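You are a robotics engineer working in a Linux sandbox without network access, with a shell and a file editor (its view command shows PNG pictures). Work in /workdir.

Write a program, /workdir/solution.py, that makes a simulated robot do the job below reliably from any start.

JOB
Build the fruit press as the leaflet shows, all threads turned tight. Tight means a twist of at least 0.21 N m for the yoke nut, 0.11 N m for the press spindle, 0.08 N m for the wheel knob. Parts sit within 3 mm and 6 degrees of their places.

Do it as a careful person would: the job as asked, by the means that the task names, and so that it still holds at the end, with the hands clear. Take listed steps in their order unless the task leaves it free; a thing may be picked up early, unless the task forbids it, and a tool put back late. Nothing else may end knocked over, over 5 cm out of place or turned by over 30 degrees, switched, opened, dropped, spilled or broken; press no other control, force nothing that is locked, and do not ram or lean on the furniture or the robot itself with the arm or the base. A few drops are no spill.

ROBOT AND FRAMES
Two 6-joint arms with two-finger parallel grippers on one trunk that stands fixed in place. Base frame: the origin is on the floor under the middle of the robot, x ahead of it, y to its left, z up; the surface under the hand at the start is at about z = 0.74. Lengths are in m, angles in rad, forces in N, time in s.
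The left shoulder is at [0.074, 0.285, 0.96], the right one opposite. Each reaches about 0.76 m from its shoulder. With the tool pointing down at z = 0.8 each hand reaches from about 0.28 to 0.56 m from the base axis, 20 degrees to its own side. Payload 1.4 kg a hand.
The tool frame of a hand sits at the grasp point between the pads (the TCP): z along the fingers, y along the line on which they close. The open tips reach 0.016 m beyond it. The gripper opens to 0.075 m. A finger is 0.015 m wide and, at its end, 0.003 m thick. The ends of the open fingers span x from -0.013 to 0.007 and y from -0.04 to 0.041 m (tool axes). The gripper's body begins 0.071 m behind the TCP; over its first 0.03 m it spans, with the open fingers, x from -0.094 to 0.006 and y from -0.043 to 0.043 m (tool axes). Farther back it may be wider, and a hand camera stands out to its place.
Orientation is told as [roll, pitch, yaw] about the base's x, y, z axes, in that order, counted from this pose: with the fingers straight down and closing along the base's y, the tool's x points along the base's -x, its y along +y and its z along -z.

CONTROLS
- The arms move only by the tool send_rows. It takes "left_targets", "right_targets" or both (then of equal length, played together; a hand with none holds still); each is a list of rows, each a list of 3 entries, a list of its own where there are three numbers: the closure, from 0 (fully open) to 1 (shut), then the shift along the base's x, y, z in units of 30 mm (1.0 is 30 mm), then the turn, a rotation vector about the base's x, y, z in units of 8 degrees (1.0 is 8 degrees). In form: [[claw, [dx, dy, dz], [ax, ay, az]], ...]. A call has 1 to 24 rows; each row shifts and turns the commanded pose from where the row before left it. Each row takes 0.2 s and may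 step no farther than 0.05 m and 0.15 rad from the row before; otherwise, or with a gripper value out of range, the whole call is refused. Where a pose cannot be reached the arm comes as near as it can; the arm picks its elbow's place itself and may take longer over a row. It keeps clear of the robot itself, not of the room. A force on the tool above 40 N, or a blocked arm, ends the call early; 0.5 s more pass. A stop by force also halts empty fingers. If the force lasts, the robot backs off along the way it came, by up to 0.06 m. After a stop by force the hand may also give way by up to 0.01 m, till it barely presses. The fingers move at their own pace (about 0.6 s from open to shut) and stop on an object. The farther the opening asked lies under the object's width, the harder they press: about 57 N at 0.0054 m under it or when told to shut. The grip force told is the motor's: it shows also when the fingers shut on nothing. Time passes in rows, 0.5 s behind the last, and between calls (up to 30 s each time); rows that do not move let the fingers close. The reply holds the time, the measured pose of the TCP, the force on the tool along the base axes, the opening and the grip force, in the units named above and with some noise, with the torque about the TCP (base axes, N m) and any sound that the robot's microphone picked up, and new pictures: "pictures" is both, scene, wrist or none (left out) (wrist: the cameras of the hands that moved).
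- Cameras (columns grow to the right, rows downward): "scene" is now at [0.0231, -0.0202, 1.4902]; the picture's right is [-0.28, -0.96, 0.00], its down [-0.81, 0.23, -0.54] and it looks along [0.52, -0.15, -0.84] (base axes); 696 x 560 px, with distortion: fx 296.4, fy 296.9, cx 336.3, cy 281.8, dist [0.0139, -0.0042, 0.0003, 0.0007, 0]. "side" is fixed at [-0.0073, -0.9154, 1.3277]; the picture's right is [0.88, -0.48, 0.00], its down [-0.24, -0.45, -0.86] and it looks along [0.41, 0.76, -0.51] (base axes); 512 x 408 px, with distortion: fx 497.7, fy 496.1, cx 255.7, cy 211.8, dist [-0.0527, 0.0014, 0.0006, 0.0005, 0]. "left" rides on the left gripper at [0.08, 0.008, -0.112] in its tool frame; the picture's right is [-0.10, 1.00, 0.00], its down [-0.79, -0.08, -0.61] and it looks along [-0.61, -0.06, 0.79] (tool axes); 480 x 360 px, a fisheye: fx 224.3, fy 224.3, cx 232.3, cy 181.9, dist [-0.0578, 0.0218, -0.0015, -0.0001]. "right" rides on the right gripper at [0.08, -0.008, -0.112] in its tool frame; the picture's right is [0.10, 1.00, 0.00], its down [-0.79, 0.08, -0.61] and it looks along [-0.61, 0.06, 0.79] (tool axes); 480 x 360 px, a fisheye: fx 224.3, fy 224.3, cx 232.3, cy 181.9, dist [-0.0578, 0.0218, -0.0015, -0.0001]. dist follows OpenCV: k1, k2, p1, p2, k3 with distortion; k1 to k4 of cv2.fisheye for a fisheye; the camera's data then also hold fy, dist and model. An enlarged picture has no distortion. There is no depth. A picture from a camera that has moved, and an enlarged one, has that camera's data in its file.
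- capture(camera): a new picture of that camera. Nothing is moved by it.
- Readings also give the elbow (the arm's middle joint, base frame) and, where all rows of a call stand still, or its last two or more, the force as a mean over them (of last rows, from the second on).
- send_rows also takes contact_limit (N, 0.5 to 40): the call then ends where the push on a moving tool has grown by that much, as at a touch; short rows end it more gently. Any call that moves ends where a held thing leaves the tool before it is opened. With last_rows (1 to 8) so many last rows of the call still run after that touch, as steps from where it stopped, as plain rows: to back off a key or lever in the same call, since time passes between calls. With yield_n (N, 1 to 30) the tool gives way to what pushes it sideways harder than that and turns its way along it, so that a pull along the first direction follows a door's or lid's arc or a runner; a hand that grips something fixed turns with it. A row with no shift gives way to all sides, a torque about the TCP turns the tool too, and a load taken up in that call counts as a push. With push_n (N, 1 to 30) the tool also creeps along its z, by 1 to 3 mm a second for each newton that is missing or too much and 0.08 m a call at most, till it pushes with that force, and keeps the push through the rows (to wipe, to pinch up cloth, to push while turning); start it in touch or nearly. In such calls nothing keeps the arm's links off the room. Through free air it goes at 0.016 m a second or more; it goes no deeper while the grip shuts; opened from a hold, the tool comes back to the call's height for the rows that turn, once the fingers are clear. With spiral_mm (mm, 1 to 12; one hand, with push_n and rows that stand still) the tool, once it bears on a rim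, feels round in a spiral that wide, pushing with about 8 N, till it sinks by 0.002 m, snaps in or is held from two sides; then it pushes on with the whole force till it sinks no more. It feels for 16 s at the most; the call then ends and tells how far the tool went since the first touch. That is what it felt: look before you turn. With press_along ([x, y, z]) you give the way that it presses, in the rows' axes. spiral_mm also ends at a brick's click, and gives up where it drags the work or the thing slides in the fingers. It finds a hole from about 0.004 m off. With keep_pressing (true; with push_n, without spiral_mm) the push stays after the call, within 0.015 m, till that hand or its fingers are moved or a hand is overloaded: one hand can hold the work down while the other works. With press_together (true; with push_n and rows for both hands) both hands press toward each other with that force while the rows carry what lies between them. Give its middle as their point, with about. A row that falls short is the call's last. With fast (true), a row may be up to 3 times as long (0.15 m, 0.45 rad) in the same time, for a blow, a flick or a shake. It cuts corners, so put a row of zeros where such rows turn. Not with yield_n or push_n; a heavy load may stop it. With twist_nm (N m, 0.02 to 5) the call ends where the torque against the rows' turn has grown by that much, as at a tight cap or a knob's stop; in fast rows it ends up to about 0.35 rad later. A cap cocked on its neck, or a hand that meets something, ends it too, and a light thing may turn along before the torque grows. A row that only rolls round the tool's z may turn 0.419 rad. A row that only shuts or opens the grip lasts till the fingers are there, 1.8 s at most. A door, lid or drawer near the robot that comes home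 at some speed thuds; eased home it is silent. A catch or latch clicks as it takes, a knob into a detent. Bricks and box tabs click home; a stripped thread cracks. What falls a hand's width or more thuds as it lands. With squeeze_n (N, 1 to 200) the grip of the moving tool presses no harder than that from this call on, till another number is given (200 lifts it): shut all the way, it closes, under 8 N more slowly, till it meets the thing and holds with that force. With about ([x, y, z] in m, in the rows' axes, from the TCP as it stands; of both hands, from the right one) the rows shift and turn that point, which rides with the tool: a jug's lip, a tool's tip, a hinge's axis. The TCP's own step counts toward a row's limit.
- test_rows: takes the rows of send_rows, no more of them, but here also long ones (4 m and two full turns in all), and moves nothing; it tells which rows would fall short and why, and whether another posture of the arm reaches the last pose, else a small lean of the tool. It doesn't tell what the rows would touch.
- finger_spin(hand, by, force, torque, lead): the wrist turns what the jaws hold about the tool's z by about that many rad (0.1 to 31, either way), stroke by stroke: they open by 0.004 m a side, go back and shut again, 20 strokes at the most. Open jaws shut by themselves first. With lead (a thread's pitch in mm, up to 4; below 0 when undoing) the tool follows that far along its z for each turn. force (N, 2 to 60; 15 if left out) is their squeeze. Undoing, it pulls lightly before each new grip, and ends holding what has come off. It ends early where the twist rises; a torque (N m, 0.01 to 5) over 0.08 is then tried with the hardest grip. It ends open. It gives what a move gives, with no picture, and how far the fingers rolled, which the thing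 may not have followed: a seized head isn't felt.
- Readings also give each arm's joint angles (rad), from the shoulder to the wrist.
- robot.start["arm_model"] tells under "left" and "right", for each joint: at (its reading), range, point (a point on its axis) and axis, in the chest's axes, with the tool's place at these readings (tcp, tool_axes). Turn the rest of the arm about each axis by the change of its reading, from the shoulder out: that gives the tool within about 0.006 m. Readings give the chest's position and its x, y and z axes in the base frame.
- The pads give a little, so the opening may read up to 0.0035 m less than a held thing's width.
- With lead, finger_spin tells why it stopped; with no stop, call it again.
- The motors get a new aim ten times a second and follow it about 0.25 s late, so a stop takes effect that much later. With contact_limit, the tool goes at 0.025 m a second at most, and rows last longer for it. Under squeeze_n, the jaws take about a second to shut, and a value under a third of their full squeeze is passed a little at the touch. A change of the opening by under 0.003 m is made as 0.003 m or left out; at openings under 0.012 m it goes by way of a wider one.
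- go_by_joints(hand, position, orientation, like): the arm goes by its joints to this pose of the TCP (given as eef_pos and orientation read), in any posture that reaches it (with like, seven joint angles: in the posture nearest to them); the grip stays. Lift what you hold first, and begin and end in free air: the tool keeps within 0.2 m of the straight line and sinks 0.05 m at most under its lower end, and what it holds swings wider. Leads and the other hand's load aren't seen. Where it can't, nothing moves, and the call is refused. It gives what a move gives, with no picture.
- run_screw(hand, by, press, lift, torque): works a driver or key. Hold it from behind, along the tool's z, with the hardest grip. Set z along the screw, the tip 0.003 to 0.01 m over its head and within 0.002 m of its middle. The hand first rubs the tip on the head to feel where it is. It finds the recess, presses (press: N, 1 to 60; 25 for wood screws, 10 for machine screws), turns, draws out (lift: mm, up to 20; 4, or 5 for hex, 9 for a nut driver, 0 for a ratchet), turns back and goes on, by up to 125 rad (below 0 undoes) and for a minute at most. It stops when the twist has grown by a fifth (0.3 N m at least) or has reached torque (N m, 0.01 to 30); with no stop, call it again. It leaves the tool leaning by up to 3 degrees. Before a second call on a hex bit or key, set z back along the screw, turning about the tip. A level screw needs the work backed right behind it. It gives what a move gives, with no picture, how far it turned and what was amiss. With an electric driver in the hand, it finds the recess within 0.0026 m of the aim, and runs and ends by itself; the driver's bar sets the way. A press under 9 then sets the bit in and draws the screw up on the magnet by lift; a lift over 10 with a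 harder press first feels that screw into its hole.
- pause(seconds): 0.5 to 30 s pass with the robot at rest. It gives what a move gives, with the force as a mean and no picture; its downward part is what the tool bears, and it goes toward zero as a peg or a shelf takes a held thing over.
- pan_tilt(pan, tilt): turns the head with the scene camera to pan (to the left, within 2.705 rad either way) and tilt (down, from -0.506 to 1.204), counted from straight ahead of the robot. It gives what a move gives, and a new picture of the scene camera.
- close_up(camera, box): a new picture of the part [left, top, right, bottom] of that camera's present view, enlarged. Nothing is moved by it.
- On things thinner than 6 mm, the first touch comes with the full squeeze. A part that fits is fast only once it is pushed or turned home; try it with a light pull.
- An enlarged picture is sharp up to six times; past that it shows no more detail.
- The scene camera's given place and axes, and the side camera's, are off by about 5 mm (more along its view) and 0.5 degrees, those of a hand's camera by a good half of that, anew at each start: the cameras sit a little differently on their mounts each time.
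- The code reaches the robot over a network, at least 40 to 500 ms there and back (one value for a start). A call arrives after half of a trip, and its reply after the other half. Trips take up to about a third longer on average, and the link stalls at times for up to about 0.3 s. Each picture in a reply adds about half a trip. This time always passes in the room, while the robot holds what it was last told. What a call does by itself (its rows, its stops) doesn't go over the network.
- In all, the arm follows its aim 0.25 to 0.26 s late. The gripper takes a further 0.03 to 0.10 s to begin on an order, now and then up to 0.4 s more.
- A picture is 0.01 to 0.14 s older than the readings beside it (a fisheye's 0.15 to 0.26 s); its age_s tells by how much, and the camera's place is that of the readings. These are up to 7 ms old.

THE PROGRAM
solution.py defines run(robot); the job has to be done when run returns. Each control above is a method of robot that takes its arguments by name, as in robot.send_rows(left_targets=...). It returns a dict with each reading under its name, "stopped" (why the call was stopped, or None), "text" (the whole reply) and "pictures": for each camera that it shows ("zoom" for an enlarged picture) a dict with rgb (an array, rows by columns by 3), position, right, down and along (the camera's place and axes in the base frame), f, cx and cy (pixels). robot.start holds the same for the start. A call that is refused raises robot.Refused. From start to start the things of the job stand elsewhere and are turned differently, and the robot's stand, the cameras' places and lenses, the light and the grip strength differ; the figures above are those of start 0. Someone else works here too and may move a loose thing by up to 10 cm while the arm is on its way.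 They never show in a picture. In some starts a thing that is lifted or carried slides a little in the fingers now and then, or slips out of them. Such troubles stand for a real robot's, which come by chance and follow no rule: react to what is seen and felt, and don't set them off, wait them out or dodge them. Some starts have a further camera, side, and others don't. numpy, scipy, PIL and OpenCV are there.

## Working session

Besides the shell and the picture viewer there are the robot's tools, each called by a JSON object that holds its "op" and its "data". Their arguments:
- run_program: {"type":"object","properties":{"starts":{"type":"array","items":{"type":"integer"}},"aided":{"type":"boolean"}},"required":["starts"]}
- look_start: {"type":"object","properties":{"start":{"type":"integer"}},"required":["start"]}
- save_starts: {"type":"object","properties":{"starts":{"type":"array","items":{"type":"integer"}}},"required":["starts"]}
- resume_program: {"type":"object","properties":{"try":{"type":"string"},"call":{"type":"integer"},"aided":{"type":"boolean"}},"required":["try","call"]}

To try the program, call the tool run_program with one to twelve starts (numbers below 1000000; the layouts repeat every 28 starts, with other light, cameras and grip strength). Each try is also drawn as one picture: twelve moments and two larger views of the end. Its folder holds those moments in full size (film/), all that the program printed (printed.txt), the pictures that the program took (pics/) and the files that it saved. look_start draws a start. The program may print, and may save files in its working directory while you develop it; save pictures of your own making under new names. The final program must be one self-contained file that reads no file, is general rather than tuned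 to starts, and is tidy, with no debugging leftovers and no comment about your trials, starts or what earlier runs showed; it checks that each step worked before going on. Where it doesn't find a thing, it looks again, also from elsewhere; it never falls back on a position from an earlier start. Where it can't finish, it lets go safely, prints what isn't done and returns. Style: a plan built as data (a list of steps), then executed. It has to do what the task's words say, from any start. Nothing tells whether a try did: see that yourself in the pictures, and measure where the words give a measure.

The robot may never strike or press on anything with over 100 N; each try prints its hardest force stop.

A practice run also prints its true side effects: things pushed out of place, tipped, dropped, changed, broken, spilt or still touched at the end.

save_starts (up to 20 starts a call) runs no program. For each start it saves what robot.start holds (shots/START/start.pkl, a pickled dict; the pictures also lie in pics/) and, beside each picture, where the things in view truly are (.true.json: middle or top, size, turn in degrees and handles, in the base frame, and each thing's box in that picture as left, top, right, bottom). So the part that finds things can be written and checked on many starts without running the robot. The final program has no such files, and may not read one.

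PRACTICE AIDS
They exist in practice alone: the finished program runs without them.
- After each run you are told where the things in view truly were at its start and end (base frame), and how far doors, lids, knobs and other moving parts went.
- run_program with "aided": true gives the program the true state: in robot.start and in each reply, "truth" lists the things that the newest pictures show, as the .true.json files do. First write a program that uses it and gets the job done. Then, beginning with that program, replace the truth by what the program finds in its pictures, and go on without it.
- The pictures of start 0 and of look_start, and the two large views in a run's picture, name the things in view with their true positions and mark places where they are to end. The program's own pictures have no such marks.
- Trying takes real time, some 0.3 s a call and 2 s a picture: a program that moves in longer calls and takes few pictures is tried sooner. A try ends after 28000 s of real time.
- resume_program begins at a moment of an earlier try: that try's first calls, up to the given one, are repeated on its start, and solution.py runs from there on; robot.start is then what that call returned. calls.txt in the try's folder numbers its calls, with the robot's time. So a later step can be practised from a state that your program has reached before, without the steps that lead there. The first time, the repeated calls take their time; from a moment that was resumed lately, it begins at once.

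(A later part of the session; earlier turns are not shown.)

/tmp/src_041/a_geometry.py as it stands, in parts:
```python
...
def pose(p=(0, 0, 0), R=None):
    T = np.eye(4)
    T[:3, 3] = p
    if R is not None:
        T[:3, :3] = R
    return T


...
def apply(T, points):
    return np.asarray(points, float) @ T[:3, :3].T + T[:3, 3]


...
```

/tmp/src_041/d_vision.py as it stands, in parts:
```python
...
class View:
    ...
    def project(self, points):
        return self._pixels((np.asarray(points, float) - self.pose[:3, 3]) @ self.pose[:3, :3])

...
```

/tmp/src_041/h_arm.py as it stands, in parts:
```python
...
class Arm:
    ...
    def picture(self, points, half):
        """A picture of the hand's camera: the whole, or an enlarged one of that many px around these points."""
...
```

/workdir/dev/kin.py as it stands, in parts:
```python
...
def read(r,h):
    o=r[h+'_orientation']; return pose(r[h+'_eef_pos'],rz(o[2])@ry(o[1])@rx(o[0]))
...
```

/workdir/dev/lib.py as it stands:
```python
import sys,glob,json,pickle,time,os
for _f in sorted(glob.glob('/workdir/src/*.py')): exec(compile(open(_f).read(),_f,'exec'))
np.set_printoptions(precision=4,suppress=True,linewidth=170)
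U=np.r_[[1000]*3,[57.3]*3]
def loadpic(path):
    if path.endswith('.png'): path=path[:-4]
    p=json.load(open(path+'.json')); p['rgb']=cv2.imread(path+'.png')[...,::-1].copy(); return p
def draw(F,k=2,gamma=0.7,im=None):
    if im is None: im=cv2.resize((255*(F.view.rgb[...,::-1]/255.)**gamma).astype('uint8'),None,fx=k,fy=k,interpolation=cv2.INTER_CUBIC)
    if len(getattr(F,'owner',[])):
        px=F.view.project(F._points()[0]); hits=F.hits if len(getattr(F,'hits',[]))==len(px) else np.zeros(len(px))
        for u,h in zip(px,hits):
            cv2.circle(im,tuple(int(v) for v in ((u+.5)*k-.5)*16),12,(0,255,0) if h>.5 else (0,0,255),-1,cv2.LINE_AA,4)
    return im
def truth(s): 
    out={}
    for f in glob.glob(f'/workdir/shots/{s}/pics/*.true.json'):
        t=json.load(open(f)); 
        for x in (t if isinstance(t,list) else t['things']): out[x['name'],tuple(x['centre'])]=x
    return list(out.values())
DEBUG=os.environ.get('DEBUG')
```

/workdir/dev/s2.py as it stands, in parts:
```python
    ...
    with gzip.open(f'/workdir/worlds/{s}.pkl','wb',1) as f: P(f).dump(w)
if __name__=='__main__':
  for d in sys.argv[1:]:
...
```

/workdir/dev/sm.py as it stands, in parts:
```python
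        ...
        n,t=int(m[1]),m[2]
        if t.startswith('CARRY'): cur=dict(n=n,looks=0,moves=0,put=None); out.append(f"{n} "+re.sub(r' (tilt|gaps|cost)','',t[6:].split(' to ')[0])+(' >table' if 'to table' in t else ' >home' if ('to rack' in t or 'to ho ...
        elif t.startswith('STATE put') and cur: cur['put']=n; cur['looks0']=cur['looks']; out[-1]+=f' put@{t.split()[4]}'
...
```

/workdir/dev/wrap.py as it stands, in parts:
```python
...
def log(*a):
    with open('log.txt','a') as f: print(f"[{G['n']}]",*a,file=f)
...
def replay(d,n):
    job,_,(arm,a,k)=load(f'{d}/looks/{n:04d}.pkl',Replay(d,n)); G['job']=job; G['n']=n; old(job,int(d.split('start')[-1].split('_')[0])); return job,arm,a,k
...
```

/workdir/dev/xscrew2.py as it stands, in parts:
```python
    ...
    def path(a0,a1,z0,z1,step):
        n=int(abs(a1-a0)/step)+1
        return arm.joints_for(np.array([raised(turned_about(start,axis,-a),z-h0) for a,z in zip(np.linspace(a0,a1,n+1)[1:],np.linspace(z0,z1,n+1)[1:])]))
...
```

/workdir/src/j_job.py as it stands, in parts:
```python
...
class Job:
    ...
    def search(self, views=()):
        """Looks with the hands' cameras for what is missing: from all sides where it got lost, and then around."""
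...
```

View /workdir/runs/041_start22/film.png

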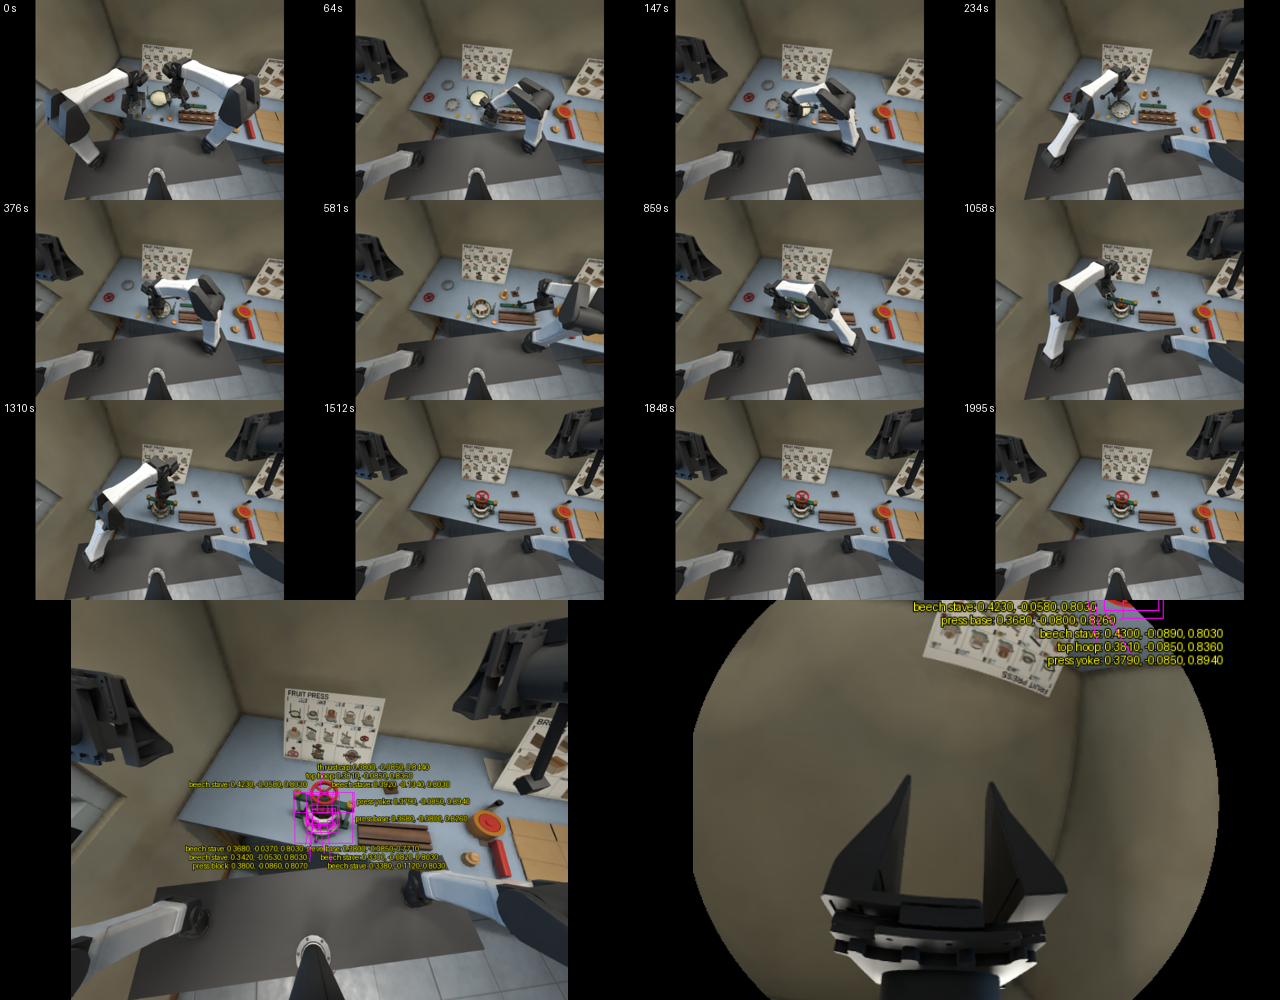

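```bash
cd /workdir; awk -F'[][]' '$2>=620 && $2<=655' runs/041_start22/log.txt | cut -c1-230 | head -60; echo; for r in 040_start98 040_start102 041_start20 041_start21 041_start23; do n=$(grep -n 'CARRY knob' runs/$r/log.txt | tail -1 | cut -d: -f1); echo == $r; tail -n +$n runs/$r/log.txt | grep -v STATE | sed -n 9,30p | cut -c1-130; done | head -120
```

```text
[620]  l rows1 z215 lag (-0.2 0.1 -0.0) (-0.5 0.3 0.1) F (2 -4 0) M (0.05 0.01 -0.01) w8.1
[621]  l rows1 z215 lag (-0.2 1.0 0.1) (-0.4 0.4 0.2) F (0 -1 -2) M (-0.01 -0.01 -0.02) w29.1
[622]  l rows6 z244 lag (1.3 1.0 2.1) (-0.7 0.3 0.4) F (-2 2 -1) M (-0.03 -0.05 0.00) w29.1
[623]  LOOK l corr (1.2 0.1 0.6) (-0.1 -0.2 0.0) wheel:1023/70/67(0.6 0.9 0.6) base:173/75/64(0.2 0.4 0.0) spindle:147/55/47(0.4 0.7 -0.0) rack:323/85/79 0.6s
[623] PLACED hand wheel (0.1 0.1 0.6 -0.2 -0.4 -0.3)
[623] STEP screw the knob tight
[623] CARRY knob right tilt 0/0 gaps 10/10 cost 2.7 to spindle (0 0 96)
[623] STATE carry 9d41c944fa0f call 622 t 1331.2
[624]  l rows1 z244 lag (1.4 1.0 2.4) (-0.7 0.3 0.4) F (-3 2 -2) M (0.00 -0.05 0.00) w29.1
[625]  l rows14 z530 lag (-1.4 6.0 1.5) (0.5 -0.9 0.8) F (-1 -2 1) M (0.03 -0.03 0.00) w29.1
[626]  r rows21 z40 lag (-3.4 3.6 -5.1) (0.7 0.0 0.4) F (-1 -0 0) M (0.03 0.03 0.00) w46.8
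[627]  LOOK r corr (1.6 0.1 1.3) (0.1 -0.3 0.0) rack:296/67/65 holder:142/70/56 knob:63/65/55 0.1s
[628]  LOOK r corr (-0.0 -0.2 -0.5) (-0.1 -0.0 0.0) knob:126/64/57(0.0 -0.1 0.0) holder:281/69/59 0.1s
[629]  r rows12 z40 lag (0.6 2.6 -0.5) (0.1 0.1 0.3) F (-1 0 1) M (0.02 -0.01 0.00) w46.8
[630]  r rows5 z19 lag (-0.1 -0.1 -1.0) (-0.2 0.1 0.1) F (-1 0 2) M (0.05 -0.01 0.03) w46.8
[631]  r rows1 z19 lag (-0.4 -0.4 -0.7) (0.1 -0.0 -0.0) F (0 0 2) M (-0.01 0.06 0.00) w24.6
[631] STATE put ea7f85582701 call 631 t 1349.2
[632]  r rows4 z73 lag (0.0 -0.1 4.3) (-0.0 -0.4 0.1) F (-2 -0 -2) M (0.02 -0.06 -0.01) w24.6
[634]  r rows29 z256 lag (1.3 0.3 0.4) (-0.1 0.7 0.2) F (2 2 1) M (-0.01 0.00 -0.01) w24.1
[635]  LOOK r corr (-0.2 -1.0 -1.1) (-0.3 0.2 -0.0) base:472/63/50(-0.5 0.0 0.0) wheel:867/69/65 yoke:461/82/72 hoop:233/74/69 held 78/68/61 d(2.6 0.2 -3.8 -0.4 0.6 0.1) 0.6s
[636]  r rows13 z251 lag (0.9 -0.5 1.8) (0.4 0.3 0.0) F (2 2 0) M (0.02 0.02 -0.03) w24.1
[637]  r rows12 z252 lag (0.6 -0.0 2.8) (0.2 0.1 -0.2) F (1 1 2) M (0.03 -0.01 -0.05) w24.1
[638]  LOOK r corr (-0.0 -0.9 -0.1) (-0.1 0.1 -0.0) base:466/64/50(0.1 0.1 0.0) wheel:850/70/69 yoke:458/82/74 hoop:218/78/70 held 78/75/60 d(0.1 -0.0 -0.1 -0.2 0.5 -0.0) 0.6s
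[639]  r rows11 z241 lag (-0.3 0.0 3.9) (0.1 0.0 -0.1) F (2 2 4) M (0.02 0.08 -0.05) w24.1
[640]  r rows2 z241 lag (-0.3 -0.1 4.7) (0.4 -0.4 -0.0) F (2 1 4) M (0.02 0.05 -0.01) w24.1
[641]  r rows3 z241 lag (-0.3 0.1 10.4) (0.6 -0.9 0.1) F (2 2 6) M (-0.01 0.09 0.00) w24.1
[641] tug
[642]  r rows6 z236 lag (-0.5 -1.0 -0.4) (-0.3 0.5 -0.0) F (-3 -2 -2) M (0.00 -0.02 -0.01) w24.1
[643]  r rows10 z237 lag (13.0 -8.6 0.5) (-1.8 -2.3 -1.2) F (5 -1 1) M (-0.02 0.01 0.03) w24.1
[644]  r rows6 z236 lag (5.1 -4.1 0.2) (-1.3 -1.2 -0.1) F (-1 -2 -1) M (-0.04 -0.09 -0.01) w24.1
[644] NOTE caught True
[644] STATE screw 373173a1ecee call 644 t 1378.4
[646]  r rows25 z236 lag (-5.9 -2.6 -0.0) (-0.6 1.2 0.5) F (1 2 1) M (0.01 0.04 0.00) w24.1
[647] TEXT None heard: thud, thud, thud, thud
[647]  r rows13 z237 lag (-0.5 1.5 -0.6) (-0.0 -0.1 -0.5) F (2 1 1) M (0.01 -0.01 0.01) w46.2
[648]  r rows9 z236 lag (0.7 0.2 2.6) (0.1 -0.2 0.0) F (2 1 4) M (-0.02 -0.03 0.02) w0.0
[649]  r rows1 z237 lag (-0.2 -1.0 0.6) (-0.1 -0.1 -0.5) F (-0 -1 -1) M (0.00 0.05 0.05) w0.0
[650]  r rows1 z237 lag (0.3 -1.3 1.0) (-0.3 -0.2 -0.4) F (1 1 -1) M (-0.01 0.01 0.00) w46.5
[651]  r rows6 z263 lag (2.0 -0.6 2.4) (-0.4 -0.3 -0.4) F (-2 -1 -1) M (-0.01 0.00 -0.03) w46.5
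[652]  LOOK r corr (-0.4 0.7 0.1) (-0.1 -0.1 0.1) base:608/68/67(0.8 -0.5 0.0) knob:126/11/3(1.0 -1.1 -0.2) spindle:65/61/47(0.7 -0.8 -0.2) wheel:919/71/70 0.6s
[653]  LOOK r corr (0.2 -0.1 -0.3) (-0.0 0.0 -0.0) base:597/68/66(0.0 -0.2 0.0) knob:125/22/14(0.1 -0.2 0.0) spindle:67/49/37(-0.2 0.1 0.0) wheel:916/72/71 0.6s
[654]  LOOK r corr (0.2 0.0 0.8) (0.0 -0.1 0.0) base:407/58/51(-0.1 -0.2 0.0) knob:63/28/16(-0.0 -0.3 -0.2) spindle:32/47/40(0.0 -0.3 -0.2) wheel:460/72/68 0.4s
[654] NOTE mishap the knob is not where it was
[654] STATE recover c3f5af7c0000 call 651 t 1395.4
[654] MISSING knob []
[655]  r rows1 z264 lag (2.0 -0.3 2.3) (-0.4 -0.3 -0.4) F (-3 -1 -2) M (0.04 -0.03 0.00) w46.5

== 040_start98
[578]  r rows23 z255 lag (1.4 2.2 -1.0) (0.2 0.6 -0.3) F (2 1 0) M (0.03 0.00 -0.05) w25.9
[579]  LOOK r corr (-0.9 0.2 0.5) (0.3 -0.1 -0.1) base:379/65/51(-0.2 0.1 0.0) wheel:859/70/65 yoke:472/80/66 sieve:257/64/49 held
[580]  r rows9 z247 lag (0.6 1.2 0.1) (-0.2 -0.1 0.5) F (2 1 1) M (0.01 0.03 -0.02) w25.9
[581]  LOOK r corr (-0.9 -0.6 0.1) (0.1 0.0 -0.0) base:333/70/54(-0.1 -0.3 0.0) wheel:852/75/71 yoke:461/81/71 hoop:165/77/74 held
[582]  r rows13 z237 lag (0.3 0.7 2.3) (0.1 -0.2 0.4) F (2 2 2) M (-0.21 0.13 -0.07) w25.9
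[583]  r rows2 z237 lag (0.3 0.5 3.3) (0.1 -0.2 0.4) F (2 2 4) M (-0.22 0.17 -0.06) w25.9
[583] tug
[584]  r rows7 z236 lag (-6.4 7.6 3.1) (1.0 1.1 0.9) F (-5 2 1) M (-0.08 -0.15 -0.05) w25.9
[585]  r rows8 z237 lag (7.3 -5.6 3.5) (-0.6 -1.3 -0.5) F (4 -1 1) M (-0.07 0.26 -0.01) w25.9
[586]  r rows5 z237 lag (0.7 -0.0 3.2) (-0.4 -0.4 0.2) F (-4 0 -1) M (-0.06 -0.23 0.00) w25.9
[586] NOTE caught True
[588]  r rows25 z237 lag (0.6 -1.4 3.2) (-0.4 0.0 -0.0) F (3 1 2) M (0.05 -0.03 0.02) w25.9
[589]  r rows13 z240 lag (0.3 -0.6 2.6) (-0.1 -0.1 0.2) F (2 1 0) M (-0.02 0.00 -0.06) w46.8
[590]  r rows9 z239 lag (-0.6 -0.3 5.6) (0.1 0.1 0.4) F (4 2 4) M (-0.17 0.20 0.05) w25.9
[591]  r rows13 z238 lag (1.0 -0.1 2.0) (0.0 0.1 0.2) F (2 0 0) M (-0.01 0.04 -0.03) w46.8
[592]  r rows9 z238 lag (-0.8 0.2 2.3) (0.2 0.6 0.0) F (3 0 1) M (0.14 0.04 0.01) w25.9
[593]  r rows13 z239 lag (0.2 -0.3 3.0) (0.1 -0.1 0.1) F (3 1 -0) M (-0.02 0.06 -0.02) w46.8
[594]  r rows13 z238 lag (0.3 -0.1 2.0) (-0.0 0.1 0.1) F (2 1 1) M (0.03 0.04 0.03) w46.8
[595]  r rows9 z238 lag (-0.0 -0.5 2.8) (-0.0 0.5 0.3) F (2 -0 1) M (0.00 -0.07 0.03) w25.9
[596]  r rows13 z237 lag (-0.2 -0.3 1.6) (0.2 -0.3 0.1) F (2 1 1) M (0.02 0.05 -0.01) w46.8
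[597]  r rows9 z236 lag (-0.6 -0.7 1.7) (-0.1 0.4 -0.1) F (-1 1 1) M (-0.08 0.02 0.08) w25.9
[598]  r rows13 z236 lag (-0.8 -1.2 2.0) (-0.1 -0.1 -0.2) F (2 1 1) M (-0.01 0.04 -0.03) w46.8
== 040_start102
[566]  r rows4 z73 lag (3.0 1.0 3.1) (0.5 -0.5 0.1) F (0 0 -1) M (0.01 -0.01 0.01) w25.5
[567]  r rows24 z255 lag (2.6 -0.6 -2.0) (0.4 0.3 -0.1) F (1 1 0) M (0.04 0.01 -0.03) w25.5
[568]  LOOK r corr (-0.8 -0.2 -1.0) (0.1 0.1 -0.1) base:231/68/58(-0.5 0.0 0.0) wheel:820/68/66 yoke:397/79/70 sieve:238/56/43 hel
[569]  r rows11 z250 lag (-0.0 2.8 3.5) (0.0 -0.2 0.1) F (2 0 1) M (-0.02 0.06 -0.02) w25.4
[570]  r rows12 z247 lag (-0.4 -0.2 0.4) (-0.1 0.1 -0.1) F (2 1 0) M (0.00 0.03 -0.02) w25.4
[571]  LOOK r corr (-0.7 -0.7 0.0) (-0.2 -0.2 -0.0) base:169/65/58(-0.4 0.0 0.0) wheel:829/71/67 yoke:422/76/59 hoop:177/81/78 hel
[572]  r rows11 z237 lag (0.1 0.8 2.6) (0.2 -0.6 0.1) F (2 3 3) M (-0.10 0.26 0.01) w25.3
[573]  r rows2 z237 lag (0.0 0.8 3.5) (0.2 -0.6 0.1) F (4 1 3) M (-0.16 0.42 -0.01) w25.3
[573] tug
[574]  r rows7 z237 lag (-5.0 9.8 3.7) (1.1 0.3 0.5) F (-4 3 2) M (-0.05 -0.08 0.01) w25.2
[575]  r rows8 z237 lag (5.9 -8.1 3.6) (-0.8 -1.7 -0.7) F (5 -1 3) M (-0.03 0.43 -0.02) w25.2
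[576]  r rows6 z237 lag (0.3 0.6 3.8) (-0.2 -0.7 0.3) F (-4 0 -0) M (0.04 -0.31 0.02) w25.1
[576] NOTE caught True
[578]  r rows25 z237 lag (0.8 -0.6 3.0) (-0.2 -0.8 -0.5) F (5 0 3) M (-0.13 0.45 0.09) w24.7
[579]  r rows13 z237 lag (-1.2 -0.1 -0.1) (0.0 -0.1 0.0) F (2 0 0) M (0.03 0.06 0.00) w46.7
[580]  r rows9 z236 lag (0.5 -0.4 2.8) (-0.5 -0.4 0.1) F (4 1 3) M (-0.09 0.35 0.05) w24.4
[581]  r rows13 z237 lag (-1.5 0.5 0.1) (-0.1 0.1 -0.3) F (1 1 1) M (0.01 0.06 -0.02) w46.4
[582]  r rows9 z236 lag (0.8 -0.8 0.3) (-0.4 -0.5 -0.3) F (3 1 1) M (-0.22 0.45 0.06) w24.2
[583]  r rows13 z235 lag (-1.4 -0.5 -0.5) (0.1 -0.1 0.1) F (2 0 1) M (0.02 0.01 0.01) w46.2
[584]  r rows9 z235 lag (0.2 -0.2 -0.2) (-0.5 -0.3 -0.2) F (2 2 0) M (-0.27 0.23 0.04) w24.1
[585]  r rows13 z235 lag (-1.8 0.4 0.1) (-0.2 0.0 -0.2) F (1 0 1) M (0.00 0.03 -0.01) w46.1
[586]  r rows9 z235 lag (0.5 -0.7 0.3) (-0.6 -0.5 -0.3) F (4 -0 2) M (-0.20 0.46 0.05) w24.1
== 041_start20
[601]  r rows4 z72 lag (3.0 -0.1 2.9) (-0.1 -0.4 -0.2) F (-0 -0 0) M (0.01 -0.01 0.01) w25.8
[602]  r rows21 z256 lag (2.5 1.2 -0.2) (0.1 -0.0 -0.2) F (2 1 2) M (0.00 0.00 -0.02) w25.8
[603]  LOOK r corr (0.3 -1.5 -1.9) (-0.2 0.1 0.0) base:119/75/64(0.1 -0.6 0.0) wheel:907/73/71 yoke:282/74/66 hoop:217/76/71 held 
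[604]  r rows10 z247 lag (0.5 -1.7 1.9) (-0.1 -0.0 -0.1) F (3 0 1) M (-0.02 0.01 0.00) w25.8
[605]  r rows12 z247 lag (0.7 -0.1 1.4) (0.3 0.2 0.2) F (3 1 0) M (-0.02 0.08 -0.02) w25.8
[606]  LOOK r corr (-0.4 -0.8 -0.3) (0.0 0.2 -0.0) base:27/73/63(-0.3 0.1 0.0) wheel:874/71/68 hoop:300/79/64 yoke:200/66/58 held 
[607]  r rows11 z239 lag (-0.6 -0.4 5.6) (0.4 -0.5 -0.1) F (3 -0 3) M (0.02 0.03 -0.01) w25.8
[608]  r rows16 z239 lag (0.3 -0.0 5.4) (0.5 -0.6 0.3) F (3 1 4) M (-0.01 0.03 0.04) w25.8
[609]  r rows16 z239 lag (-0.0 -0.8 5.8) (0.5 -1.0 0.0) F (2 1 3) M (0.00 0.05 0.00) w25.8
[610]  r rows15 z246 lag (-0.7 -0.2 0.3) (0.2 0.2 0.3) F (2 0 1) M (0.00 0.04 0.00) w25.8
[611]  LOOK r corr (-0.4 -0.7 -0.1) (0.1 0.0 -0.1) base:25/74/63(-0.3 -0.1 0.0) wheel:869/70/67 hoop:289/78/70 yoke:191/65/58 held
[612]  r rows11 z239 lag (-0.5 -0.2 6.0) (0.3 -0.6 -0.2) F (2 -0 4) M (0.02 0.04 0.01) w25.8
[613]  r rows16 z239 lag (-0.6 -0.8 5.7) (0.2 -0.6 0.0) F (2 1 4) M (-0.01 0.06 -0.02) w25.8
[614]  r rows16 z239 lag (-0.8 -1.0 5.5) (0.4 -0.7 0.0) F (2 1 4) M (0.02 0.09 0.03) w25.8
[615]  r rows15 z246 lag (-0.6 -0.4 0.3) (-0.0 -0.1 -0.1) F (2 1 1) M (-0.01 0.05 0.03) w25.8
[616]  LOOK r corr (-0.3 -0.6 -0.0) (0.1 0.0 -0.0) base:28/75/67(-0.1 0.1 0.0) wheel:863/70/67 hoop:299/78/72 yoke:195/68/63 held 
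[617]  r rows11 z239 lag (-0.6 -0.8 5.9) (0.6 -1.0 0.2) F (2 0 4) M (0.03 0.05 -0.02) w25.8
[618]  r rows16 z239 lag (-0.2 -1.3 5.9) (0.3 -0.8 0.0) F (2 -0 3) M (0.01 0.03 -0.01) w25.8
[619]  r rows16 z239 lag (-0.8 -1.0 5.8) (0.4 -0.8 -0.1) F (2 -1 3) M (-0.03 0.06 -0.01) w25.8
[620]  r rows15 z244 lag (-1.4 -1.2 -1.7) (0.2 -0.2 -0.0) F (2 0 0) M (0.01 0.03 -0.02) w25.8
[621]  r rows14 z245 lag (0.6 -0.1 -0.3) (-0.0 0.1 0.2) F (2 1 -0) M (0.01 0.02 -0.01) w25.8
[622]  LOOK r corr (-0.2 -0.3 0.1) (-0.0 0.1 0.1) base:24/76/66(-0.0 0.1 0.0) wheel:866/70/67 hoop:289/78/65 yoke:197/66/54 held 9
== 041_start21
[831]  r rows4 z68 lag (1.6 -1.4 0.7) (-0.5 0.1 0.2) F (-0 0 -2) M (0.00 -0.05 -0.04) w25.8
[832]  r rows20 z253 lag (2.0 0.1 -1.9) (0.0 -0.1 -0.1) F (3 2 1) M (0.04 0.03 0.00) w25.8
[833]  LOOK r corr (-0.7 -0.7 0.2) (-0.5 -0.1 0.1) base:72/76/67(-0.6 -0.1 0.0) wheel:962/69/66 yoke:249/67/55 spindle:147/61/55 h
[834]  r rows9 z245 lag (-1.1 -0.5 1.3) (-0.0 0.2 0.1) F (3 2 1) M (-0.02 -0.01 -0.01) w25.8
[835]  LOOK r corr (-0.3 -0.2 -0.0) (-0.2 0.0 0.2) base:36/65/40(0.3 -0.2 0.0) wheel:919/68/64 hoop:272/77/60 yoke:193/73/53 held 
[836]  r rows11 z238 lag (0.3 0.4 6.5) (0.5 -0.5 0.1) F (2 1 4) M (-0.03 0.06 0.02) w25.8
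[837]  r rows16 z238 lag (-0.3 -1.5 6.6) (0.6 -0.7 0.2) F (2 1 3) M (-0.02 0.02 -0.02) w25.8
[838]  r rows16 z238 lag (0.0 -1.6 6.5) (0.3 -0.7 -0.0) F (2 1 3) M (-0.03 0.08 0.00) w25.8
[839]  r rows14 z245 lag (-0.3 -2.0 1.7) (0.1 -0.1 0.2) F (3 1 1) M (-0.01 0.03 0.00) w25.8
[840]  r rows12 z241 lag (-0.2 -0.7 -2.3) (-0.0 0.2 -0.1) F (3 0 1) M (0.01 0.02 -0.06) w25.8
[841]  LOOK r corr (0.1 -0.6 0.2) (-0.1 -0.0 0.0) base:61/67/35(-0.2 0.3 0.0) wheel:878/68/65 hoop:258/75/63 yoke:187/79/53 held 9
[842]  r rows15 z238 lag (-1.1 -0.6 6.4) (0.3 -0.5 -0.1) F (3 1 3) M (-0.01 0.01 0.00) w25.8
[843]  r rows16 z238 lag (-0.5 -0.4 6.4) (0.4 -0.5 0.0) F (2 0 3) M (0.03 0.05 0.02) w25.8
[844]  r rows16 z234 lag (0.0 1.1 2.3) (0.3 -0.4 0.1) F (4 1 1) M (0.05 0.40 0.03) w25.8
[845]  r rows2 z234 lag (0.0 1.0 3.3) (0.3 -0.5 0.1) F (4 1 2) M (0.13 0.47 0.01) w25.8
[845] tug
[846]  r rows6 z234 lag (5.7 9.8 3.2) (2.6 -1.3 0.4) F (3 2 1) M (-0.05 0.18 -0.03) w25.8
[847]  r rows9 z235 lag (-4.3 -9.0 4.7) (-0.8 0.7 -0.9) F (-3 -4 0) M (0.19 -0.04 0.03) w25.8
[848]  r rows6 z234 lag (0.6 0.1 3.3) (0.6 -0.3 -0.6) F (4 2 2) M (-0.06 0.31 -0.03) w25.8
[848] NOTE caught True
[849]  r rows16 z235 lag (1.4 -1.7 4.5) (-0.5 -1.0 0.2) F (-0 -1 -1) M (-0.09 0.07 0.03) w25.8
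[850]  r rows11 z238 lag (0.0 -2.9 0.6) (-0.3 -0.6 -0.1) F (1 1 0) M (-0.04 0.03 -0.03) w46.7
== 041_start23
[624]  r rows9 z147 lag (4.2 0.2 2.8) (0.1 -0.6 -0.0) F (0 -1 -1) M (0.02 0.01 0.01) w25.8
[625]  r rows15 z255 lag (2.8 1.4 -0.9) (-0.0 0.1 -0.3) F (1 -1 1) M (-0.01 0.03 -0.01) w25.8
[626]  LOOK r corr (-2.5 1.5 -0.4) (0.4 0.4 -0.0) base:400/65/47(-0.6 0.3 0.0) wheel:852/69/67 yoke:483/85/74 sieve:308/59/54 held
[627]  r rows9 z248 lag (0.2 0.3 2.1) (0.4 -0.3 0.0) F (2 1 1) M (0.02 0.04 -0.05) w25.8
[628]  r rows12 z247 lag (-0.3 0.6 1.4) (0.0 0.0 0.2) F (2 1 0) M (0.01 0.01 0.03) w25.8
[629]  LOOK r corr (-0.5 0.7 0.0) (0.1 0.1 0.0) base:348/70/53(0.3 -0.0 0.0) wheel:854/74/70 yoke:471/84/73 sieve:194/57/48 held 1
[630]  r rows11 z236 lag (0.2 -0.3 2.4) (0.0 -0.6 0.2) F (3 2 2) M (-0.20 0.18 0.00) w25.8
[631]  r rows2 z236 lag (0.3 -0.4 3.3) (0.0 -0.6 0.2) F (2 2 2) M (-0.17 0.24 -0.05) w25.8
[631] tug
[632]  r rows5 z236 lag (-6.9 8.0 3.1) (1.1 1.0 0.7) F (-5 2 0) M (-0.11 -0.19 -0.03) w25.8
[633]  r rows8 z236 lag (7.2 -7.5 3.6) (-0.9 -1.7 -0.9) F (4 -1 2) M (0.06 0.15 0.02) w25.8
[634]  r rows5 z235 lag (0.1 0.4 2.8) (-0.3 -0.8 0.3) F (-4 -0 0) M (-0.11 -0.23 -0.01) w25.8
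[634] NOTE caught True
[636]  r rows25 z236 lag (1.1 -0.7 3.0) (-0.2 -0.2 -0.3) F (3 1 3) M (0.01 0.11 0.03) w25.8
[637]  r rows13 z238 lag (0.8 0.2 1.2) (0.3 -0.2 0.2) F (2 1 1) M (-0.01 0.04 0.00) w46.8
[638]  r rows9 z238 lag (1.1 -0.6 4.3) (-0.1 -0.3 0.1) F (3 1 2) M (0.00 0.03 0.05) w25.8
[639]  r rows13 z238 lag (0.4 0.3 1.4) (0.1 -0.3 0.1) F (2 1 1) M (-0.03 0.01 -0.03) w46.8
[640]  r rows9 z237 lag (0.9 0.7 1.4) (-0.0 0.3 0.4) F (4 0 2) M (0.28 -0.17 0.00) w25.8
[641]  r rows13 z237 lag (1.0 -0.0 1.3) (0.3 -0.5 0.0) F (2 1 2) M (-0.01 0.06 -0.02) w46.8
[642]  r rows9 z236 lag (1.2 -0.2 1.4) (-0.3 0.3 0.2) F (-0 -1 2) M (0.19 -0.10 0.04) w25.8
[643]  r rows13 z236 lag (0.6 0.2 1.0) (0.3 -0.3 0.1) F (2 1 1) M (-0.03 0.01 0.01) w46.8
[644]  r rows9 z236 lag (1.2 -0.2 1.2) (0.0 0.2 0.2) F (3 -0 2) M (0.09 -0.05 0.00) w25.8
```

```bash
cd /workdir; python3 dev/ov.py 041_start22 628 635 638 652; ls runs/041_start22/pics | tail -5; ls runs/041_start22/looks | grep -E '06(28|35|38|52)'; cat dev/ov.py
```

```text
995_zoom.png
997_right.json
997_right.png
998_zoom.json
998_zoom.png
0628.pic
0628.pkl
0635.pic
0635.pkl
0638.pic
0638.pkl
0652.pic
0652.pkl
import cv2,numpy as np,sys
d=sys.argv[1]; ns=list(map(int,sys.argv[2:])); w=620 if len(ns)<=4 else 430; c=2 if len(ns)<=4 else 3
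ims=[cv2.putText(cv2.resize(cv2.imread(f'/workdir/runs/{d}/ov/{n:04d}.jpg'),(w,w),interpolation=cv2.INTER_AREA),str(n),(5,20),0,.7,(0,255,255),2) for n in ns]
ims+=[ims[0]*0]*(-len(ims)%c)
cv2.imwrite('/workdir/v/a.png',np.vstack([np.hstack(ims[k:k+c]) for k in range(0,len(ims),c)]))
```

View /workdir/v/a.png

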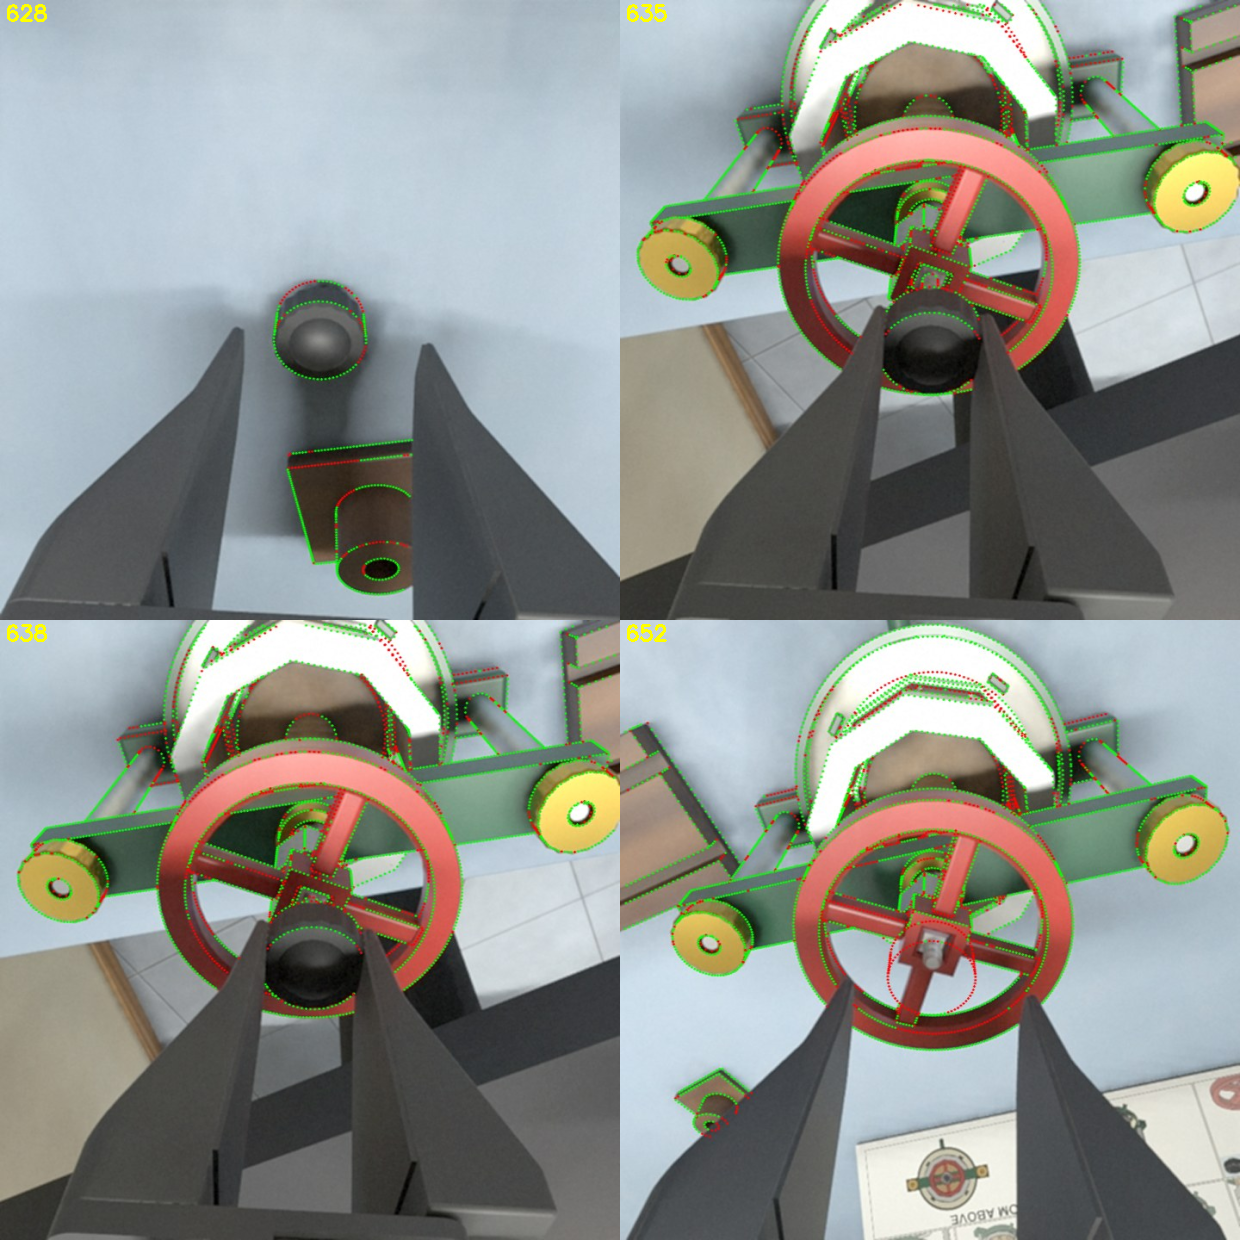

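```bash
cd /workdir; cat > dev/t2.py <<'E'
import glob,re,numpy as np
print('TUGS')
for f in sorted(glob.glob('/workdir/runs/0[34]*/log.txt')):
    L=open(f).read().split('\n'); name=None; out=[]
    for i,l in enumerate(L):
        if 'CARRY' in l: name=l.split('CARRY ')[1].split(' tilt')[0].replace('first ','').replace('second ','')[:6]
        if l.endswith('] tug'):
            m=[re.search(r' z(\d+) lag \((.*?)\)',x) for x in L[i-1:i+6]]; m=[x for x in m if x][:4]
            v=[np.array(list(map(float,x[2].split()))) for x in m]
            c=[x for x in L[i:i+8] if 'caught' in x]
            out.append(f"{name} "+'/'.join(f'{np.hypot(*a[:2]):.0f}' for a in v)+f" dz{int(m[-1][1])-int(m[0][1])}"+('' if c and 'True' in c[0] else ' NO'))
    if out: print(f.split('/')[-2],' | '.join(out))
print('SLIDES')
for f in sorted(glob.glob('/workdir/runs/0[34]*/log.txt')):
    if int(f.split('/')[-2][:3])<33: continue
    name=None; out=[]
    for l in open(f):
        if 'CARRY' in l: name=l.split('CARRY ')[1].split(' tilt')[0]
        m=re.search(r'held (\S+) d\((.*?)\)',l)
        if m:
            v=np.array(list(map(float,m[2].split())))
            if abs(v[2])>1.4 or np.abs(v[3:]).max()>4: out.append(f"{l.split()[0]}{name[:12]} {m[1]} ({m[2]})")
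    for o in out: print(f.split('/')[-2],o)
E
python3 dev/t2.py | cut -c1-170 | head -120
```

```text
TUGS
032_start0 nut ri 0/11/11/0 dz1 | nut ri 0/10/11/1 dz-1
032_start13 nut ri 0/11/11/1 dz0 | nut le 2/13/9/2 dz1 | knob r 1/11/10/3 dz-1
033_start0 nut ri 1/12/9/2 dz0 | nut ri 1/9/11/2 dz-1 | knob r 1/11/10/1 dz1
033_start12 nut le 0/11/11/1 dz2 | nut le 1/12/9/3 dz0 | knob l 0/12/11/1 dz0
034_start35 nut ri 1/11/10/1 dz-1 | nut ri 1/11/10/2 dz0 | knob r 1/6/8/3 dz-5
037_start31 nut ri 1/12/10/1 dz0 | nut ri 1/10/11/2 dz1 | knob r 1/9/12/3 dz0
037_start41 nut ri 1/11/10/0 dz0 | nut le 1/12/10/1 dz1 | knob r 1/12/10/1 dz0
037_start44 nut ri 0/10/10/0 dz0 | nut ri 0/8/11/3 dz0 | knob r 1/10/10/2 dz1
040_start102 nut ri 1/11/10/1 dz0 | nut ri 1/11/10/1 dz0 | knob r 1/11/10/1 dz0
040_start39 nut ri 1/9/10/1 dz-1 | nut ri 1/10/10/1 dz0 | knob r 0/10/10/1 dz0
040_start93 nut ri 1/10/11/2 dz0 | nut ri 1/11/11/1 dz0 | knob r 0/10/11/2 dz0
040_start98 nut ri 1/10/11/1 dz0 | nut ri 1/10/9/1 dz0 | knob r 1/10/9/1 dz0
041_start20 nut ri 1/11/11/1 dz0 | nut ri 1/10/11/2 dz0 | knob r 1/10/9/1 dz-1
041_start21 nut ri 1/10/11/1 dz1 | nut ri 1/10/10/2 dz0 | knob r 1/11/10/1 dz0
041_start22 nut ri 1/11/9/1 dz0 | nut le 1/11/10/1 dz0 | knob r 0/1/16/7 dz-5
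041_start23 nut ri 1/11/11/0 dz-1 | nut ri 1/11/12/1 dz0 | knob r 0/11/10/0 dz-1
SLIDES
033_start0 [381]yoke right 403/70/61 (-0.0 -0.1 0.3 0.2 -4.3 0.3)
033_start0 [396]first nut ri 132/77/72 (-0.1 0.0 -0.0 -0.4 5.0 0.0)
033_start0 [398]first nut ri 135/64/60 (-0.1 0.0 -0.2 -0.0 -5.2 -0.0)
033_start12 [168]sieve left 1941/81/79 (0.0 -0.0 -3.5 0.5 -0.4 -0.2)
033_start12 [187]stave 10 rig 198/60/57 (0.4 0.0 0.3 -0.4 4.3 0.1)
033_start2 [192]stave 3 righ 206/79/71 (-1.1 0.1 -0.8 -0.8 5.4 0.2)
034_start30 [296]stave 7 righ 204/48/46 (0.4 -0.0 0.3 -0.3 4.1 0.1)
034_start30 [335]stave 6 righ 199/67/66 (0.9 -0.2 0.9 -1.0 5.4 0.0)
034_start30 [338]stave 6 righ 211/86/78 (-0.1 -0.1 -0.1 1.1 -6.3 -0.1)
034_start35 [78]knob right 103/71/68 (2.6 0.2 -2.5 -0.0 2.4 0.0)
034_start35 [647]knob right 86/52/48 (2.6 0.4 -1.0 0.4 8.1 0.0)
034_start35 [649]knob right 88/57/54 (0.9 0.0 -2.9 0.2 -6.0 -0.1)
037_start41 [248]stave 3 righ 195/60/59 (0.7 0.4 -2.6 0.3 0.0 0.0)
037_start41 [474]yoke right 556/78/72 (-0.3 0.0 0.0 0.2 6.4 -0.3)
037_start44 [840]knob right 84/53/46 (1.8 0.0 -0.1 0.3 9.6 -0.2)
040_start102 [568]knob right 91/62/51 (0.2 0.1 0.1 -0.5 4.8 0.0)
040_start39 [273]stave 4 righ 192/74/56 (1.9 0.9 -4.0 0.5 -5.1 0.0)
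040_start39 [276]stave 4 righ 198/73/70 (1.6 0.1 -1.5 -1.1 6.7 -0.1)
040_start39 [669]spindle righ 278/69/62 (-0.6 0.2 -3.6 0.3 -0.6 0.1)
041_start20 [587]knob right 104/71/65 (0.4 0.0 -2.7 -0.5 2.8 -0.1)
041_start20 [603]knob right 92/51/47 (2.1 0.3 -0.5 -0.0 7.3 0.1)
041_start22 [281]stave 2 righ 206/70/68 (0.3 0.6 0.1 -1.0 4.4 0.2)
041_start22 [287]stave 2 righ 204/74/69 (0.1 -0.0 -0.8 0.4 -4.4 -0.1)
041_start22 [635]knob right 78/68/61 (2.6 0.2 -3.8 -0.4 0.6 0.1)
041_start23 [59]knob right 101/63/60 (1.1 0.2 -4.6 -0.8 2.0 0.1)
```

```bash
cd /workdir/dev; export OMP_NUM_THREADS=1 OPENBLAS_NUM_THREADS=1; cat > k1.py <<'E'
from wrap import *
import re
def knob_looks(name='knob'):
    out=[]
    for f in sorted(glob.glob('/workdir/runs/0[34]*/log.txt')):
        d=os.path.dirname(f)
        if int(d.split('/')[-1][:3])<33: continue
        cur=None
        for l in open(f):
            if 'CARRY' in l: cur=l
            if cur and name in cur and ' held ' in l and 'LOOK' in l: out.append((d,int(l.split(']')[0][1:]),'to table' not in cur,int(cur.split(']')[0][1:])))
    return out
if __name__=='__main__':
    seen=set(); ims=[]
    for d,n,final,c in knob_looks():
        if (d,c) in seen or not final: continue
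        seen.add((d,c))
        job,arm,a,k=replay(d,n); view=arm.picture(a[1],100)
        T=arm.pose@arm.first_hold; p=view.project(apply(T,KNOB.shape.centre)[None])[0].astype(int)
        im=(255*(view.rgb[...,::-1]/255.)**0.55).astype('uint8'); im=np.pad(im,((60,60),(60,60),(0,0)))[p[1]+5:p[1]+115,p[0]+5:p[0]+115]
        im=cv2.resize(im,None,fx=2.8,fy=2.8,interpolation=cv2.INTER_CUBIC); cv2.putText(im,f"{d[-7:]} {n} w{arm.opening*1e3:.1f}",(3,15),0,.5,(0,255,255),1); ims.append(im)
    ims=ims[-16:]; ims+=[ims[0]*0]*(-len(ims)%4)
    cv2.imwrite('/workdir/v/a.png',np.vstack([np.hstack(ims[k:k+4]) for k in range(0,len(ims),4)]))
E
python3 k1.py
```

```text
(no output)
```

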